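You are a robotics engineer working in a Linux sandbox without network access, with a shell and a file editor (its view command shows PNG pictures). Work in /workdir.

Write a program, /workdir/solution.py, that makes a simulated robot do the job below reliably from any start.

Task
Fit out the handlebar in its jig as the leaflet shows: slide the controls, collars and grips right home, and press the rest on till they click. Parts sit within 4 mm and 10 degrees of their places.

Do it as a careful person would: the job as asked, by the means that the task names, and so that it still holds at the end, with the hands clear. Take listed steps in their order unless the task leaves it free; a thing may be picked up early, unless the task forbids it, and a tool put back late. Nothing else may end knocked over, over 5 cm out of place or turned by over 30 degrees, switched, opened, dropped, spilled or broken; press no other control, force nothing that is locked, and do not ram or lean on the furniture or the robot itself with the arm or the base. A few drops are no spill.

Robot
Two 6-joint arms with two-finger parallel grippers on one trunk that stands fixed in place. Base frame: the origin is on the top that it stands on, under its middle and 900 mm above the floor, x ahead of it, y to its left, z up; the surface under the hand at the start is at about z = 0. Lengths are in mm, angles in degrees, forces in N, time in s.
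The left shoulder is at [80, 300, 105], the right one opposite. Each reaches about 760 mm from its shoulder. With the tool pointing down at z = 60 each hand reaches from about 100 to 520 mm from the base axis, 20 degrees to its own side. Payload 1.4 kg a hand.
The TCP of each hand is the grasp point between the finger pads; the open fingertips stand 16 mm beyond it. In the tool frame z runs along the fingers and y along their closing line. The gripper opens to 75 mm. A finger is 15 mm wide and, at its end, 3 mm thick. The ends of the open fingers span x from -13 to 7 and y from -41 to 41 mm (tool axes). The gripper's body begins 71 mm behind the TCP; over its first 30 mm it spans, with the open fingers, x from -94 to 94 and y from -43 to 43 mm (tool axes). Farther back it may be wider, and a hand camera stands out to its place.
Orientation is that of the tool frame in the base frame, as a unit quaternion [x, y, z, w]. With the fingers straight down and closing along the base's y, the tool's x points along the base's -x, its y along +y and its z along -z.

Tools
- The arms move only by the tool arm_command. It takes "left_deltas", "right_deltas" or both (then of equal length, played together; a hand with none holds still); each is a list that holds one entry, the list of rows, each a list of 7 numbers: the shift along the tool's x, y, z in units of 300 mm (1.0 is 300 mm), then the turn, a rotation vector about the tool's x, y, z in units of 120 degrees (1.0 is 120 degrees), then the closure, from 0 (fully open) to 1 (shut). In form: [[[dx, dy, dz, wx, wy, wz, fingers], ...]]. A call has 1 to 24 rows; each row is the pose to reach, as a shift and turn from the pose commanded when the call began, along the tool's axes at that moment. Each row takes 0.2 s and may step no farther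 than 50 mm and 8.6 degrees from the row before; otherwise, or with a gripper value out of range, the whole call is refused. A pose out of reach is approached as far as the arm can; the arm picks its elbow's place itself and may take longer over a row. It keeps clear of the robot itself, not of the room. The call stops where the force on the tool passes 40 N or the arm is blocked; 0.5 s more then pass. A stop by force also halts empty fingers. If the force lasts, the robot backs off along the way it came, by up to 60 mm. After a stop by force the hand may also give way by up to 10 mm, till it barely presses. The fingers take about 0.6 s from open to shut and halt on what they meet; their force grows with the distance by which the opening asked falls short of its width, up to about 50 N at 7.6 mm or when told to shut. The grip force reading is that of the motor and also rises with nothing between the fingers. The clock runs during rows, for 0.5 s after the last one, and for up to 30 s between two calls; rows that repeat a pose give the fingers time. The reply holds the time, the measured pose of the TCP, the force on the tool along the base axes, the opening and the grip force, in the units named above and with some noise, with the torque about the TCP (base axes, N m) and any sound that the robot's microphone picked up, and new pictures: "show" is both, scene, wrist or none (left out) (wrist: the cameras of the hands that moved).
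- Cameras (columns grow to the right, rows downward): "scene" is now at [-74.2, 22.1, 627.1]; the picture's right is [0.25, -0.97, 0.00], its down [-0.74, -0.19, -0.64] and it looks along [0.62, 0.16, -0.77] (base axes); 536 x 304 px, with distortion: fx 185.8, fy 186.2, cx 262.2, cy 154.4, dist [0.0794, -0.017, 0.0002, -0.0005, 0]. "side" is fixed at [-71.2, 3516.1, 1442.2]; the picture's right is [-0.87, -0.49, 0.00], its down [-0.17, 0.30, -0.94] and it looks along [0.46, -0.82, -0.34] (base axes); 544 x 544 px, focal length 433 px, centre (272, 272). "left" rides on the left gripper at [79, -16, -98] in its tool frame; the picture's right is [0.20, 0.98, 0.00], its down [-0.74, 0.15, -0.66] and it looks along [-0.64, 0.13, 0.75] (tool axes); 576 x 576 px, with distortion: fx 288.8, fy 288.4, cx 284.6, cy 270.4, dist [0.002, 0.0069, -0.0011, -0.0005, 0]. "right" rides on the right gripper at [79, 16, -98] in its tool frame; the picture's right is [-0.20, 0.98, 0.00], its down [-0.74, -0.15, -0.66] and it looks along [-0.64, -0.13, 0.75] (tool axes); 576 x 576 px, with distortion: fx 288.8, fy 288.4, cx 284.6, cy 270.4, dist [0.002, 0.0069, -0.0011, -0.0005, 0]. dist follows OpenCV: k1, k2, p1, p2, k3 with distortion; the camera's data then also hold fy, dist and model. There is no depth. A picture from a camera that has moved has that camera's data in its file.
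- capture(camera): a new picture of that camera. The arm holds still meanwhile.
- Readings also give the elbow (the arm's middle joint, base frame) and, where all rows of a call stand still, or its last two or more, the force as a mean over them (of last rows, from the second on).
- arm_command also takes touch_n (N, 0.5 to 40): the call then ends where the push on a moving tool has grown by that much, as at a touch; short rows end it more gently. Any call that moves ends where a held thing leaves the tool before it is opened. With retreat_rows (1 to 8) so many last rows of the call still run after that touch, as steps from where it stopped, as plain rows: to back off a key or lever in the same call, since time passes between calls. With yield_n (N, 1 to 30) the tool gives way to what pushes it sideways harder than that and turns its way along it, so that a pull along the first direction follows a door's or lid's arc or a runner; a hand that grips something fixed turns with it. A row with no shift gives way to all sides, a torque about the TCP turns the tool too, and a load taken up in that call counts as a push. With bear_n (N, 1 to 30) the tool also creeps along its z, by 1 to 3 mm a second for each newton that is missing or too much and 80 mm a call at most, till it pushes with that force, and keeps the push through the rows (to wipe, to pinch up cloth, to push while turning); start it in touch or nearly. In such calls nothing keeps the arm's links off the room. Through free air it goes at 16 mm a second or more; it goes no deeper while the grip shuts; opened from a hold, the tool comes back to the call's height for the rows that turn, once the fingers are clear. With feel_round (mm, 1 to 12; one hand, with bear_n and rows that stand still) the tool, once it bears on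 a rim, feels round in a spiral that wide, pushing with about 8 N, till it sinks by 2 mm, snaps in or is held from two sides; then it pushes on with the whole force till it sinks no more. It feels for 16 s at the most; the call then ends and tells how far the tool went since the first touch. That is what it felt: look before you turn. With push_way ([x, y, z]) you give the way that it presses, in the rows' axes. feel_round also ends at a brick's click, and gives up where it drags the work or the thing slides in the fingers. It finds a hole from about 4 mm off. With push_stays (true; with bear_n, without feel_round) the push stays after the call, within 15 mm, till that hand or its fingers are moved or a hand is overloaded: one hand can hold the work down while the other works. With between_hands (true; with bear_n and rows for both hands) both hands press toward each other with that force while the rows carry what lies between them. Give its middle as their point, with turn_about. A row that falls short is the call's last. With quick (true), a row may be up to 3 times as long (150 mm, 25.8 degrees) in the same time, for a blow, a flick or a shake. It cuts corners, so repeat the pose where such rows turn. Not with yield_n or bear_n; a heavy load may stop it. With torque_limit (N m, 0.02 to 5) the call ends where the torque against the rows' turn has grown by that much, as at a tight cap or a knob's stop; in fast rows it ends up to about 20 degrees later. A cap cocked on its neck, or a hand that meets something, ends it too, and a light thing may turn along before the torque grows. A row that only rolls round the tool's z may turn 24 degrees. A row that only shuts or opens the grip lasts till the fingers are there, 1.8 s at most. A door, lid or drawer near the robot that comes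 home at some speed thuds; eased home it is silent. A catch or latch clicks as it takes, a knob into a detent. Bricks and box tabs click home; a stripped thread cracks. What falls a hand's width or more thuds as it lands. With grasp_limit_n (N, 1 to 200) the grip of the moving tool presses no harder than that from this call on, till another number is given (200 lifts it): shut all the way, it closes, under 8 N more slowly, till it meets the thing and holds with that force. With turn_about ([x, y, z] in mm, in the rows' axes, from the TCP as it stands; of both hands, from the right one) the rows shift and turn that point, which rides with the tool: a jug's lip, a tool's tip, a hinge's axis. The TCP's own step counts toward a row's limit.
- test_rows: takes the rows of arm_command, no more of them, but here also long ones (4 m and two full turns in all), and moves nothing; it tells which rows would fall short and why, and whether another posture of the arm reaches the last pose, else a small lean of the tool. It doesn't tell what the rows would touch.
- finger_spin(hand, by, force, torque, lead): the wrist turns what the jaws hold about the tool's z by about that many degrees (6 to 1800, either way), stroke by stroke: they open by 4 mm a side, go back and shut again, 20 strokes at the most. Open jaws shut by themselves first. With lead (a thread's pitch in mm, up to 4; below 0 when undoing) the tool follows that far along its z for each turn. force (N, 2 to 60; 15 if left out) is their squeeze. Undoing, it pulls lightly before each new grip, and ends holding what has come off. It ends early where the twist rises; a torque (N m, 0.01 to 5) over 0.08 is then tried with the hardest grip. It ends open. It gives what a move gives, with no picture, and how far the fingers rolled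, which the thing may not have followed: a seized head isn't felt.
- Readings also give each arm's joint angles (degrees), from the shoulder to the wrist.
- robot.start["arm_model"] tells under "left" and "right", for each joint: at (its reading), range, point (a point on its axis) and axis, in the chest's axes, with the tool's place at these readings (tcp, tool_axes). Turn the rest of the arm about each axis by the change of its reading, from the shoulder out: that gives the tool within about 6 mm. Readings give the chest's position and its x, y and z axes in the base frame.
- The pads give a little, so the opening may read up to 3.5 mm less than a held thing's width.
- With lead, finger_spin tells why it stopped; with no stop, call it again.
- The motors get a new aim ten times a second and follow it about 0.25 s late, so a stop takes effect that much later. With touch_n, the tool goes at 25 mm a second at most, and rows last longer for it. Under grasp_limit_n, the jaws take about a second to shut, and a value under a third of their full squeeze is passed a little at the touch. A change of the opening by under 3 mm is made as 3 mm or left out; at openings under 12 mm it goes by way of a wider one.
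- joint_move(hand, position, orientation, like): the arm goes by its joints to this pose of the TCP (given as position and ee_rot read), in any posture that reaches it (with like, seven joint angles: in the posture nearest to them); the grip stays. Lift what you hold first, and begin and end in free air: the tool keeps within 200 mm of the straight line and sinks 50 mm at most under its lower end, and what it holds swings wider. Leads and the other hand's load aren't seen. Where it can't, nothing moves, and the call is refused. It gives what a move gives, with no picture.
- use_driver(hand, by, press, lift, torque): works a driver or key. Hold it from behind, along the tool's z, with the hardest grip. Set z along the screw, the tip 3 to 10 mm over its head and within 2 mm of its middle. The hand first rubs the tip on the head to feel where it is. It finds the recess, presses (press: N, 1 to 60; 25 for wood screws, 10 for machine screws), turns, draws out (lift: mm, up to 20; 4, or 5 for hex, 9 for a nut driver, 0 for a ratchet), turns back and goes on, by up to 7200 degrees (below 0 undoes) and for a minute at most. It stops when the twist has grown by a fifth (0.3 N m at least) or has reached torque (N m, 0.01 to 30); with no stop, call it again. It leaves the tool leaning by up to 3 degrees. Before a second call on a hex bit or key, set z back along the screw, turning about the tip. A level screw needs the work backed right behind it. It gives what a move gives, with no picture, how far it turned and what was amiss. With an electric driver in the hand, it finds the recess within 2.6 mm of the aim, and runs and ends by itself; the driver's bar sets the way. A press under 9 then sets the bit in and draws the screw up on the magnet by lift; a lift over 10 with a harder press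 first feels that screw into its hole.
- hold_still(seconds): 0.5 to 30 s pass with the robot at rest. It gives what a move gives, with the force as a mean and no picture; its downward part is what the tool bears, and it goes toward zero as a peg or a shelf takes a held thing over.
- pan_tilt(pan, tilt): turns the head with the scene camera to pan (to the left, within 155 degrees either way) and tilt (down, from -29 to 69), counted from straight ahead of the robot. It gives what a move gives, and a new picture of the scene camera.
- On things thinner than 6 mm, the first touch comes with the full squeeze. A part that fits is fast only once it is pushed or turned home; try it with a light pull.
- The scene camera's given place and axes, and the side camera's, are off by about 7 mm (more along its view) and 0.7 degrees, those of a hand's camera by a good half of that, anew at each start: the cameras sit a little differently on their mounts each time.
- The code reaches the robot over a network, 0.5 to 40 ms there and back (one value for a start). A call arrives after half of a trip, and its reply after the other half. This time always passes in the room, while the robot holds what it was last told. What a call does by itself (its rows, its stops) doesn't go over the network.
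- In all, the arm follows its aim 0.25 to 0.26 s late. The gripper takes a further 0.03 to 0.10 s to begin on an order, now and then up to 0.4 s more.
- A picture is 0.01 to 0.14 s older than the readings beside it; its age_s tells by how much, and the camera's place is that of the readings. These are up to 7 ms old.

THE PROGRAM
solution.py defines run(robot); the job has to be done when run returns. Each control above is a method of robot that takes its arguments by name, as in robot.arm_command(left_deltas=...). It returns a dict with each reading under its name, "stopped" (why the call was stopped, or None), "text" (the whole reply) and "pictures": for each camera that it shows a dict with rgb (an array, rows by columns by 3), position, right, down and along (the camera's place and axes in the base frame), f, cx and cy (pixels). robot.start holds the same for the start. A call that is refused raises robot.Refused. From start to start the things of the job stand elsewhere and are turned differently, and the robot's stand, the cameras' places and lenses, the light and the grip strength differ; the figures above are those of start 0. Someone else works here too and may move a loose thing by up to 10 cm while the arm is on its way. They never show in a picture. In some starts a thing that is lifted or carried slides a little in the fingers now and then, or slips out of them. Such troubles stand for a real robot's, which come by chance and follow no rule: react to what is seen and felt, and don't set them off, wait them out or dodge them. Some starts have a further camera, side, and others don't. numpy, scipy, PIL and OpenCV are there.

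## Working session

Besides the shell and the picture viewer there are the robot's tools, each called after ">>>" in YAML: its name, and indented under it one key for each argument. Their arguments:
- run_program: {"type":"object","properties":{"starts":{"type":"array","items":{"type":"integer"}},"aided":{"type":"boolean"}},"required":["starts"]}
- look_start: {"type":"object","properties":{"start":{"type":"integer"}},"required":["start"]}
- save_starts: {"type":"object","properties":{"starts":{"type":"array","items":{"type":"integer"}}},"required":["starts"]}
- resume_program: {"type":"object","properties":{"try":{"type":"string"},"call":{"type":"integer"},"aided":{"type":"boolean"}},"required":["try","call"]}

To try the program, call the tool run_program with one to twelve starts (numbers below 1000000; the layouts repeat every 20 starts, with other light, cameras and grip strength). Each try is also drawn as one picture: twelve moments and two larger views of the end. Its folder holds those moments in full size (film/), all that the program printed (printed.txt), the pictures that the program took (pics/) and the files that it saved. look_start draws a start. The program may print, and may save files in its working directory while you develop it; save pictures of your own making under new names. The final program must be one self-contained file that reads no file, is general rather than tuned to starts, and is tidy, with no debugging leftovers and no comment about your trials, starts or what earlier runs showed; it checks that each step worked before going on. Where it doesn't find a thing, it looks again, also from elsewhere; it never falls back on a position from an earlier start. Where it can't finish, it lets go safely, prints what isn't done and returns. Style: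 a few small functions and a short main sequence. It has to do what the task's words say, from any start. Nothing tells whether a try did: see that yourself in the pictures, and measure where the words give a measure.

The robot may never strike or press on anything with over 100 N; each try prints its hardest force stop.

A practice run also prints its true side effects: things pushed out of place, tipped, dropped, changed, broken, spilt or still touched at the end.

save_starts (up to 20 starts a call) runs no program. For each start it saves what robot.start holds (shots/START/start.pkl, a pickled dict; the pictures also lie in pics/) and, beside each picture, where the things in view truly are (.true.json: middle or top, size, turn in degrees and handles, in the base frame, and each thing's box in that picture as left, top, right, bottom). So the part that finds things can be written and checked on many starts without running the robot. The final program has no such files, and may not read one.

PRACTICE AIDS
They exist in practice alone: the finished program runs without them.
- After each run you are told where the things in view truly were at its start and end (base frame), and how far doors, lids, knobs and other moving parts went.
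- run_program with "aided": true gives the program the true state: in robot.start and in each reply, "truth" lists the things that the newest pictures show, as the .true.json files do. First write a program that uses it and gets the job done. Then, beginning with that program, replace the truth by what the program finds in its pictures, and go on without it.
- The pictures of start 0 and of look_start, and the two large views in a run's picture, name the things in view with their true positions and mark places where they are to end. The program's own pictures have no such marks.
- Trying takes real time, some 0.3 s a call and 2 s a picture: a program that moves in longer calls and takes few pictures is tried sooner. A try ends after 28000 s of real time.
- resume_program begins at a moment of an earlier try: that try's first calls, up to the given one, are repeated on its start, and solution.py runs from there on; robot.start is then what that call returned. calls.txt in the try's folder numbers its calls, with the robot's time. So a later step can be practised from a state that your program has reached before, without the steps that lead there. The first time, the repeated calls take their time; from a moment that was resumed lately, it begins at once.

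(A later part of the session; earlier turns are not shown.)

```bash
cd /workdir; wc -l src/*; ls dev | tr '\n' ' '; ls runs | tail -20
```

```text
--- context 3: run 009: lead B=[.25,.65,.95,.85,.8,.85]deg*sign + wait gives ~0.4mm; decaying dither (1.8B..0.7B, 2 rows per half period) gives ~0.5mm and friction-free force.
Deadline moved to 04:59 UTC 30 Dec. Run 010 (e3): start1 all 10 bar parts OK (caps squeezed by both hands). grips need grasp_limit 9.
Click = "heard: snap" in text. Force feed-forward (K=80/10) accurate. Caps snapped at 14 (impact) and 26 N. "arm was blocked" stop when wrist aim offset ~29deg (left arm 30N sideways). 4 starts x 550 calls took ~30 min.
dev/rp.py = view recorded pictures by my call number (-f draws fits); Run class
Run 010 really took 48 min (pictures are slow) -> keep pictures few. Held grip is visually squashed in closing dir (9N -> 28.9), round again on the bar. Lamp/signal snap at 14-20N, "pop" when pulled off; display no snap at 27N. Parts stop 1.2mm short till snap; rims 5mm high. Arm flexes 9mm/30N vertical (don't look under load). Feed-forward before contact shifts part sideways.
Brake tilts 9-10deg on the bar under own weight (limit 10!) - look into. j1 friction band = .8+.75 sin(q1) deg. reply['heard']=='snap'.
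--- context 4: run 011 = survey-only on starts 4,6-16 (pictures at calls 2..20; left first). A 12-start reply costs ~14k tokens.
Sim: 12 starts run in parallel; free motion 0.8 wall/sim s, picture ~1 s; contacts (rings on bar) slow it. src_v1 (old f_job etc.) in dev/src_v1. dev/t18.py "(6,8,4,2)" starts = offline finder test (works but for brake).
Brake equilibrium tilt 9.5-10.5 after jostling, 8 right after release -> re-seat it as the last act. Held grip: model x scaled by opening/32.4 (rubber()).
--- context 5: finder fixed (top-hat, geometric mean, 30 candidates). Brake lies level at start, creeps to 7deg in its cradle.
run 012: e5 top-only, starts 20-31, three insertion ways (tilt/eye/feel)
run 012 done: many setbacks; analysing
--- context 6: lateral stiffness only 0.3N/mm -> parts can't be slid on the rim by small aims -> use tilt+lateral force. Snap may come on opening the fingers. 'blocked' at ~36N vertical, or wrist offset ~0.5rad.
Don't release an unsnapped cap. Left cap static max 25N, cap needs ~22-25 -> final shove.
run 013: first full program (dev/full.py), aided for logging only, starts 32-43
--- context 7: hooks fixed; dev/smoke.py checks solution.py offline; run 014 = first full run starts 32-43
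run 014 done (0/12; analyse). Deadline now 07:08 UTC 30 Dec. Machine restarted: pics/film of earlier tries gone
  178 src/a_geometry.py
  191 src/b_things.py
  111 src/c_picture.py
  252 src/d_arm.py
  134 src/e_looking.py
  391 src/f_job.py
   73 src/g_main.py
 1330 total
ba.py ba1.pkl ba2.pkl ba3.pkl cam1.pkl cam2.pkl cams3.pkl core.py crop.py dry.py e1.py e2.py e3.py e4.py e5.py e6.py e7.py ed.py ex1.py ex2.py ex3.py ex4.py fing.pkl fing.py full.py hooks.py jl.py jq.py lg.sh lib0.py m0.png m1.png model0.py model1.py montage.py mv.py mv0.py o.png o2.png rp.py s0_left.png s0_right.png s0_scene.png s10_left.png s10_right.png s10_scene.png s11_left.png s11_right.png s11_scene.png s12_left.png s12_right.png s12_scene.png s13_left.png s13_right.png s13_scene.png s14_left.png s14_right.png s14_scene.png s15_left.png s15_right.png s15_scene.png s16_left.png s16_right.png s16_scene.png s17_left.png s17_right.png s17_scene.png s18_left.png s18_right.png s18_scene.png s19_left.png s19_right.png s19_scene.png s1_left.png s1_right.png s1_scene.png s2_left.png s2_right.png s2_scene.png s3_left.png s3_right.png s3_scene.png s4_left.png s4_right.png s4_scene.png s5_left.png s5_right.png s5_scene.png s6_left.png s6_right.png s6_scene.png s7_left.png s7_right.png s7_scene.png s8_left.png s8_right.png s8_scene.png s9_left.png s9_right.png s9_scene.png scene.py sim.py smoke.py src_v1 src_v2 src_v3 src_v4 src_v5 src_v6 src_v7 src_v8 sv sv.py t1.py t10.py t11.py t12.py t13.py t14.py t15.py t16.py t17.py t18.py t19.py t2.py t20.py t21.py t22.py t23.py t24.py t25.py t26.py t27.py t28.py t29.py t3.py t30.py t31.py t32.py t33.py t34.py t35.py t36.py t37.py t38.py t39.py t4.py t40.py t41.py t42.py t43.py t44.py t45.py t46.py t47.py t48.py t49.py t5.py t50.py t51.py t52.py t53.py t54.py t55.py t56.py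 t57.py t58.py t59.py t6.py t60.py t61.py t62.py t63.py t64.py t65.py t66.py t67.py t68.py t69.py t7.py t70.py t71.py t72.py t73.py t74.py t75.py t76.py t77.py t78.py t79.py t8.py t80.py t81.py t82.py t83.py t84.py t85.py t86.py t87.py t88.py t89.py t9.py t90.py t91.py tools.py view.py vis.py 022_start79
022_start80
022_start81
022_start82
022_start83
023_start84
023_start85
023_start86
023_start87
023_start88
023_start89
023_start90
023_start91
023_start92
023_start93
023_start94
023_start95
024_start85
024_start90
024_start92
```

```bash
cd /workdir; cat src/a_geometry.py src/b_things.py
```

```text
"""Fits out the handlebar in the leaflet's order.

The world frame is the jig's: origin in the middle of the bar, y along it to the left, z up. Poses are
4 x 4 matrices, lengths are in mm. Things are found by colour in the hand cameras' pictures and then
measured by fitting their outlines; the jig serves as the target that corrects the arms' readings.
"""
from contextlib import suppress

import cv2
import numpy as np
from scipy.spatial import cKDTree
from scipy.spatial.transform import Rotation

inv, norm = np.linalg.inv, np.linalg.norm
UP = np.array([0.0, 0.0, 1.0])
RANDOM = np.random.default_rng(0)


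# ---------------------------------------------------------------- poses

def pose(p=(0, 0, 0), R=np.eye(3)):
    T = np.eye(4)
    T[:3, :3], T[:3, 3] = R, p
    return T


def twist(v):
    """The pose of a shift and a rotation vector."""
    return pose(v[:3], cv2.Rodrigues(np.array(v[3:], float))[0])


def between(A, B):
    """Shift and rotation vector that lead from pose A to pose B, in A's axes."""
    T = inv(A) @ B
    return np.r_[T[:3, 3], Rotation.from_matrix(T[:3, :3]).as_rotvec()]


def turn(axis, degrees):
    return twist(np.r_[0, 0, 0, np.eye(3)["xyz".index(axis)] * np.radians(degrees)])


def heading(T):
    return np.degrees(np.arctan2(T[1, 0], T[0, 0]))


def shifted(T, by):
    return pose(by) @ T


def carry(T, points):
    return np.asarray(points) @ T[:3, :3].T + T[:3, 3]


def unit(v):
    return v / (norm(v, axis=-1, keepdims=True) + 1e-12)


def doubt(mm, degrees):
    """Covariance of a pose from the spreads of its shift and its turn."""
    return np.diag(np.r_[np.ones(3) * mm, np.ones(3) * np.radians(degrees)] ** 2)


def pointing(yaw, lean, roll=0):
    """Fingers down with the camera toward the robot, then leant to the camera's side and turned."""
    return turn("z", yaw) @ turn("x", roll) @ turn("y", 180 - lean)


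# ---------------------------------------------------------------- shapes

def loft(outlines, at=(0, 0, 0), axis="z"):
    """A solid through stacked outlines: its quads, its edges and the two quads that meet at each edge."""
    P = np.roll(np.array(outlines, float), "zxy".index(axis), axis=2) + at
    Q = np.roll(P, -1, axis=1)
    quads = np.stack([P[:-1], Q[:-1], Q[1:], P[1:]], 2)
    n = np.arange(quads[..., 0, 0].size).reshape(quads.shape[:2])
    edges = np.r_[np.stack([P[1:-1], Q[1:-1]], 2), np.stack([P[:-1], P[1:]], 2)]
    sides = np.r_[np.stack([n[:-1], n[1:]], 2), np.stack([np.roll(n, 1, 1), n], 2)]
    return quads.reshape(-1, 4, 3), edges.reshape(-1, 2, 3), sides.reshape(-1, 2)


def lathe(profile, at=(0, 0, 0), axis="z", start=0.0, n=28):
    """A round solid from (radius, height) pairs; a start angle leaves a flat on it."""
    a = np.linspace(start, 2 * np.pi - start, n, endpoint=start > 0)
    return loft([np.c_[r * np.cos(a), r * np.sin(a), np.full(n, h)] for r, h in profile], at, axis)


def oblong(profile, at=(0, 0, 0)):
    """A solid from (half length, half width, height) triples."""
    return loft([[(a, b, h), (-a, b, h), (-a, -b, h), (a, -b, h)] for a, b, h in profile], at)


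def box(x0, x1, half, z0, z1, y=0):
    a = (x1 - x0) / 2
    return oblong([(0, 0, z0), (a, half, z0), (a, half, z1), (0, 0, z1)], (x0 + a, y, 0))


def rounded_box(x0, x1, half, z0, z1, r):
    bend = np.radians([0, 30, 60, 90])
    a = np.concatenate([bend + k * np.pi / 2 for k in range(4)])
    corners = np.repeat([(1, 1), (-1, 1), (-1, -1), (1, -1)], 4, axis=0) * ((x1 - x0) / 2 - r, half - r)
    levels = [(0, 0, z0)] + [(1, r * np.sin(b), z0 + r - r * np.cos(b)) for b in bend]
    levels += [(1, r * np.cos(b), z1 - r + r * np.sin(b)) for b in bend] + [(0, 0, z1)]
    return loft([np.c_[k * corners + s * np.c_[np.cos(a), np.sin(a)], np.full(16, h)] for k, s, h in levels],
                ((x0 + x1) / 2, 0, 0))


def tube(outer, inner, half, flat=np.inf):
    """A tube along y, whose bore may have a flat at its top."""
    a = np.arange(28) * np.pi / 14
    skin, bore = (np.c_[np.minimum(r * np.cos(a), top), r * np.sin(a)] for r, top in ((outer, np.inf), (inner, flat)))
    stations = (bore, -half), (skin, -half), (skin, half), (bore, half), (bore, -half), (skin, -half)
    return loft([np.c_[outline, np.full(28, y)] for outline, y in stations], axis="y")


def dome(r, z0, z1, top):
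    return [(0, z0), (r, z0)] + [(r * np.cos(a), z1 + (top - z1) * np.sin(a)) for a in np.linspace(0, np.pi / 2, 7)]


def rod(path, r):
    """A round rod along level points (x, y, z) that run in y."""
    a = np.arange(12) * np.pi / 6
    stations = [(path[0], 0)] + [(p, r) for p in path] + [(path[-1], 0)]
    return loft([np.c_[z + s * np.cos(a), x + s * np.sin(a), np.full(12, y)] for (x, y, z), s in stations], axis="y")


def dotted(quads):
    """Points about 3 mm apart all over the quads."""
    def dots(a, b, c, d):
        s, t = (np.linspace(0, 1, 2 + int(max(norm(u), norm(v)) / 3)) for u, v in ((b - a, c - d), (d - a, c - b)))
        s, t = s[:, None, None], t[:, None]
        return ((a + s * (b - a)) * (1 - t) + (d + s * (c - d)) * t).reshape(-1, 3)
    points = np.concatenate([dots(*quad) for quad in quads])
    return points[np.unique(np.round(points / 2.5), axis=0, return_index=True)[1]]


class Shape:
    """Solids that form one rigid thing."""

    def __init__(self, *solids):
        starts = np.cumsum([0] + [len(solid[0]) for solid in solids])
        self.quads = np.concatenate([solid[0] for solid in solids])
        self.edges = np.concatenate([solid[1] for solid in solids])
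        self.sides = np.concatenate([solid[2] + start for solid, start in zip(solids, starts)])
        self.normals = unit(np.cross(self.quads[:, 2] - self.quads[:, 0], self.quads[:, 3] - self.quads[:, 1]))
        self.real = (norm(self.normals[self.sides], axis=2) > 0.5).all(1)
        self.real &= norm(self.edges[:, 0] - self.edges[:, 1], axis=1) > 1e-6
        self.sharp = self.normals[self.sides].prod(1).sum(1) < 0.8
        self.skin, self.skins = dotted(self.quads), [dotted(solid[0]) for solid in solids]

    def facing(self, eye):
        return ((eye - self.quads[:, 0]) * self.normals).sum(1) > 1e-6

    def outline(self, eye, step):
        """Points on the rims and sharp edges that face the eye, step radians apart, with their directions."""
        front = self.facing(eye)[self.sides]
        shown = self.real & ((front[:, 0] != front[:, 1]) | (self.sharp & front.all(1)))
        a, b = self.edges[shown, 0], self.edges[shown, 1]
        length = np.cumsum(np.r_[0, norm(unit(a - eye) - unit(b - eye), axis=1)])
        t = np.interp(np.arange(step / 2, length[-1], step), length, np.arange(len(length)))
        a, b, t = a[t.astype(int)], b[t.astype(int)], t[:, None] % 1
        near = t * norm(a - eye, axis=1, keepdims=True) / norm(b - eye, axis=1, keepdims=True)
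        return a + near / (1 - t + near) * (b - a), unit(b - a)


def hidden(points, blockers):
    """Which points lie behind one of the blockers (shape, pose), all in the camera's axes."""
    out, rays = np.zeros(len(points), bool), unit(points)
    for shape, T in blockers:
        front = shape.facing(inv(T)[:3, 3])
        quads, normals = carry(T, shape.quads[front]), shape.normals[front] @ T[:3, :3].T
        middle = unit(quads.sum((0, 1)))
        cone = (unit(quads) @ middle).min(initial=1)
        near = np.flatnonzero(~out & ((rays @ middle >= cone) | (cone < 0.1)))
        behind = points[near] @ normals.T < (normals * quads[:, 0]).sum(1) - 0.15
        for k in range(4):
            behind &= points[near] @ np.cross(quads[:, k], quads[:, (k + 1) % 4]).T <= 0
        out[near] = behind.any(1)
    return out


# ---------------------------------------------------------------- the hand, the jig and the parts

def finger(side):
    sections = [(-69, 0, 0, 3, 0), (-69, -94, 6.3, 3, 27), (-58, -90, 6.3, 3, 26), (-45, -60.3, 6.3, 3.1, 19),
                (-10.3, -28.6, 6.3, 0.8, 6.7), (16, -5.4, 6.7, -0.1, 2.6), (16, 0, 0, 1, 0)]
    return Shape(loft([[(x1, side * (gap + thick), z), (x0, side * (gap + thick), z), (x0, side * gap, z),
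                        (x1, side * gap, z)][::side] for z, x0, x1, gap, thick in sections]))


FINGERS = {side: finger(side) for side in (1, -1)}
PALM = Shape(box(-94, 8, 50, -101, -62), lathe([(0, -210), (38, -210), (38, -101), (0, -101)], (-44, 0, 0)))
CAMERA = Shape(box(-13, 13, 13, -24, 2))
FINGERTIP, FINGER_CORNER, WRIST = pose((0.6, 0, 16)), pose((6, 0, 16)), np.array([-44, 0, -166])


def fingers(opening):
    return [(shape, pose((0, side * opening / 2, 0))) for side, shape in FINGERS.items()]


def hand(opening):
    return fingers(opening) + [(PALM, np.eye(4))]


MAT = -82.0          # height of the mat under the bar
TABLE = -94.0        # height of the table that the mat's board and the robot stand on
AHEAD = 178.0        # foot of the leaflet, which leans back by 1 in 5
LEAFLET = -250, 170  # its right and its left edge
TUBE_END = 208.0     # end of the bar's tube, out of which a tapered plug stands
BAR_END = 210.0
RIM = 5.2            # height of the rims round the sockets

JIG = Shape(
    rounded_box(-51.5, 42, 34, -19.3, 12, 2),
    rounded_box(42, 82, 54, -9.5, -4.5, 1.5),
    lathe([(0, -TUBE_END), (11, -TUBE_END), (11, TUBE_END), (0, TUBE_END)], axis="y", start=np.arccos(8.5 / 11)),
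    lathe([(0, -BAR_END), (8.1, -BAR_END), (9.3, -TUBE_END)], axis="y"),
    lathe([(9.3, TUBE_END), (8.1, BAR_END), (0, BAR_END)], axis="y"),
    lathe([(0, -56), (15, -56), (15, -34)], axis="y"),
    lathe([(15, 34), (15, 56), (0, 56)], axis="y"),
    oblong([(28.1, 23.1, 12), (28.1, 23.1, 16.3), (25.9, 20.9, 16.3), (25.9, 20.9, 12)], (6, 0, 0)),
    oblong([(10.2, 10.2, -4.5), (10.2, 10.2, 0.3), (7.8, 7.8, 0.3), (7.8, 7.8, -4.5)], (67, 0, 0)),
    lathe([(9.7, 12), (9.7, 16.3), (7.8, 16.3), (7.8, 12)], (-40, 0, 0)),
    *[lathe([(9.7, -4.5), (9.7, -0.6), (7.7, -0.6), (7.7, -4.5)], (66.8, y, 0)) for y in (42, -42)],
    *[box(-0.3, 12.3, 1.1, 11, 12.2, y) for y in (-6, -2, 2, 6)])

BACKDROP = Shape(box(-33, 33, 33, MAT, -19),             # the jig's post and the leaflet
                 loft([[(x + 3, LEAFLET[1], z), (x, LEAFLET[1], z), (x, LEAFLET[0], z), (x + 3, LEAFLET[0], z)]
                       for x, z in ((AHEAD - 4, MAT), (AHEAD + 46, MAT + 250))]))

BAR_DOTS = np.array([(0, side * y, 8.5) for side in (1, -1) for y in range(65, 205, 27)])
JIG_COLOURS = [(BAR_DOTS, (1.05, 1.05, 1.1)),
               (np.r_[BAR_DOTS[::2] + (24, 0, 0), BAR_DOTS[1::2] - (24, 0, 8)], (0.53, 0.67, 0.75)),
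               (np.array([(x, y, 12) for x in (-45, -20, 5, 30) for y in (-28, 28)]), (0.56, 0.59, 0.64))]


def rubber(width):
    """A grip that the fingers have squashed to this width."""
    quads, edges, sides = tube(16.3, 12.6, 50)
    scale = (np.clip(width / 32.4, 0.7, 1), 1, 1)
    return Shape((quads * scale, edges * scale, sides))


RING, FOOT = tube(15.7, 12.1, 8.8, flat=9.7), box(-7.6, 7.6, 7.6, -25.6, -14.5)
SWITCH = Shape(RING, FOOT, box(-24.1, -12.9, 8.4, -3.1, 13.6), box(-24, -13.9, 5.7, 13.6, 18.5))
BELL = Shape(lathe(dome(18.6, 18.8, 23.7, 34.5)), RING, FOOT, box(-26.8, -10, 3.9, 11.8, 14.6))
THROTTLE = Shape(RING, FOOT, box(-35.3, -14.5, 8.6, -8.3, -3.8))
BRAKE = Shape(rod([(37.3, 4.6, 1.6), (45.2, 31.4, 1.6), (40.1, 71.2, 1.6), (42.1, 104, 1.6)], 4.6),
              RING, box(14.5, 41.9, 7.5, -5.1, 4.6), FOOT)
COLLAR = Shape(tube(15.7, 11.9, 4.8))
GRIP = rubber(32.4)
CAP = Shape(lathe([(0, 0), (12.7, 0), (12.7, -7), (15.9, -7), (15.9, 5), (14, 7), (0, 7)], axis="y"))
DISPLAY = Shape(box(-19.9, -13.7, 15.3, 13, 13.8), box(-24.7, 24.7, 19.9, 0, 13.7), box(-21.7, 21.7, 16.8, 13, 13.75))
COVER = Shape(oblong([(29, 24.2, 16.1), (29, 24.2, 0), (31.9, 26.9, 0), (31.9, 26.9, 16.5), (23, 18.1, 16.5),
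                      (23, 18.1, 16.1), (29, 24.2, 16.1), (29, 24.2, 0)]))
KEY = Shape(lathe([(0, 0), (6.95, 0), (6.95, 13.35), (5.4, 14), (0, 14)]))
LAMP = Shape(lathe([(0, -16), (11.2, -16), (15.8, -12), (15.8, 14.9), (13.2, 16), (0, 16)], axis="x"),
             box(-6.8, 6.8, 6.8, -23, -14))
SIGNAL = Shape(lathe(dome(10.1, 6.1, 16, 22.7)), lathe([(0, 0.5), (5.6, 0.5), (5.6, 6.1)]))


class Part:
    """A part with the colours of its first solids, its place, its height over the mat, and the holds that it allows."""

    def __init__(self, name, shape, colours, home, height, holds):
        self.name, self.shape, self.colours, self.home, self.holds = name, shape, colours, home, holds
        self.lying = pose((0, 0, MAT + height))
        self.on_bar = norm(home[[0, 2], 3]) < 1
        self.way = np.array([0, -np.sign(home[1, 3]), 0]) if self.on_bar else -UP
        self.entry = TUBE_END - abs(home[1, 3]) - shape.skin[:, 1].min() if self.on_bar else RIM
        along = self.way @ home[:3, :3]
        self.nose = along * (shape.skin @ along).max()
        self.soft, self.round, self.clicks = shape is GRIP, shape in (KEY, SIGNAL), shape is CAP or not self.on_bar
        self.cradled, self.spins = shape not in (DISPLAY, COVER, KEY), np.array([1, 1, 0.01 if self.round else 1])
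        self.slack, self.grey = 16 if self.on_bar else 12, np.ptp(colours[0]) < 0.1
        self.pose, self.found_at, self.taken_at, self.caught, self.fitted = None, None, None, False, False
        self.tries, self.presses, self.heard, self.shunned = 0, 0, 0, []

    def unsure(self, mm, degrees):
        """Covariance of its pose where it rests. The brake lever's weight tips it; a round part shows no spin."""
        if self.engaged():
            return doubt(1 + 1.5 * abs(self.way), self.spins * (3, 3 + 5 * (self.shape is BRAKE), 3))
        return doubt((mm, mm, 1), self.spins * (0.7, 0.7 + 5 * (self.shape is BRAKE), degrees))

    def levelled(self):
        """Its pose with the scatter of the measurement taken out, where it is in its fitting or on the mat."""
        if self.engaged():
            return self.before_home(1 if self.clicks else self.shortfall())
        if self.pose[2, 3] > self.lying[2, 3] + 20:
            return self.pose
        return pose((*self.pose[:2, 3], 0)) @ turn("z", 0 if self.round else heading(self.pose)) @ self.lying

    def before_home(self, distance):
        return shifted(self.home, -self.way * distance)

    def at_rest(self):
        """Its pose once it is fitted: a ring hangs in its play, and the brake lever droops."""
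        height = -0.6 * (not self.clicks) if self.on_bar else 0.6
        return shifted(self.home, UP * height) @ turn("y", 10 * (self.shape is BRAKE))

    def shortfall(self):
        """How far it still has to go along its way."""
        return (self.home[:3, 3] - self.pose[:3, 3]) @ self.way

    def engaged(self):
        """Whether the bar or its socket has caught it, and it is still there."""
        if not self.caught or self.pose is None:
            return False
        return self.shortfall() < self.entry + 3 and norm(np.cross(self.pose[:3, 3] - self.home[:3, 3], self.way)) < 7

    def seated(self):
        return norm(self.pose[:3, 3] - self.home[:3, 3]) < 4

    def astray(self):
        """Whether it lies loose, away from where it was first found."""
        return not (self.cradled or self.caught) and norm(self.pose[:3, 3] - self.found_at[:3, 3]) > 10

    def choices(self):
        """The ways to take it, or to set the shut fingers on it: to drag it, or to give it the click that it lacks."""
        (x, y, top), yaws = self.shape.skin.max(0) * (0.7, 0.7, 1) + (-3, -3, 5), range(0, 360, 30)
        if self.astray():
            return self.holds + [hold for a in (x, -x) for b in (y, -y) for roll in range(-30, 31, 15)
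                                 for hold in holds((a, b, top), 0, yaws, [0, 20], roll)]
        if not (self.clicks and self.engaged()):
            return self.holds
        if self.on_bar:
            return holds((0, 5.5, -4), 31.4, [-90], [20, 14])
        return holds((0, 0, top), 0, yaws, [6, 12, 18], by=FINGER_CORNER)


def holds(place, width, yaws, leans, roll=0, by=FINGERTIP):
    """Poses of the tool that bring its fingertips to a place in a part's frame, with the widths held, best first."""
    return [(pose(place) @ pointing(yaw, lean, roll) @ inv(by), width) for lean in leans for yaw in yaws]


def leaflet():
    """The parts in the leaflet's order."""
    def pair(name, shape, colours, y, hold):
        return [Part(f"{side} {name}", shape, colours, turn("z", yaw) @ pose((0, y, 0)), 16.6, hold)
                for side, yaw in (("right", 180), ("left", 0))]
    leans, round_about = (10, 15, 20, 25, 30, 0), range(-120, 121, 15)
    iron, steel = (0.38, 0.4, 0.43), (0.64, 0.66, 0.7)
    return [
        Part("light switch", SWITCH, [(0.17, 0.36, 0.58)], pose((0, -65, 0)), 26,
             holds((-4.2, 0, -6), 39.8, [90], [20, 25, 30], 2)),
        Part("bell", BELL, [(0.72, 0.61, 0.3)], pose((0, 65, 0)), 26, holds((0, 0, 19), 37.2, [-90], [15])),
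        Part("throttle", THROTTLE, [(0.68, 0.14, 0.09)], pose((0, -83, 0)), 26,
             holds((-10, 0, -12), 51.4, [90], [38])),
        Part("brake lever", BRAKE, [(0.8, 0.82, 0.85), iron, steel], pose((0, 83, 0)), 26,
             holds((13.1, -1, -4), 58.2, [-90], [36, 34])),
        *pair("collar", COLLAR, [(0.14, 0.48, 0.29)], 97, holds((0, 2, -3), 31.4, [-90], [30, 20, 10])),
        *pair("grip", GRIP, [(0.62, 0.39, 0.21)], 152, holds((0, 0, -7), 32.6, [-90], [20])),
        *pair("end cap", CAP, [(0.54, 0.13, 0.08)], BAR_END,
              holds((0, 4.3, -3), 31.4, [-90], [18, 13]) + holds((0, 4.3, -1.5), 31.4, [-90], [16])),
        Part("display", DISPLAY, [(0.48, 0.91, 0.63)], pose((6, 0, 12)), 0.4,
             holds((0, 0, 10.3), 49.6, [-90, 90], leans) + holds((0, 0, 10.3), 39.8, [0, 180], leans)),
        Part("cover", COVER, [(0.99, 0.62, 0.43)], pose((6, 0, 12)), 1,
             holds((0, 0, 7), 53.8, [0, 180], leans) + holds((0, 0, 7), 63.8, [-90, 90], leans)),
        Part("key", KEY, [(0.31, 0.62, 0.45)], pose((-40, 0, 12)), 1.7,
             holds((0, 0, 10), 13.6, round_about, leans[:4])),
        Part("lamp", LAMP, [(0.16, 0.17, 0.18)], pose((67, 0, 18.5)), 24,
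             holds((0, 0, -5), 32, [-90, 90], leans) + holds((0, 0, -6), 31.6, [0, 180], leans)),
        *[Part(f"{side} signal", SIGNAL, [(0.92, 0.74, 0.37)], pose((66.8, y, -4.5)), 1.2,
               holds((0, 0, 10), 19.2, round_about, leans[:5])) for side, y in (("right", -42), ("left", 42))]]


def steps(parts):
    """The parts one by one, but the end caps together: pressed against each other, they don't push the jig along."""
    caps = [part for part in parts if part.shape is CAP]
    return [caps if part in caps else [part] for part in parts if part is not caps[1]]
```

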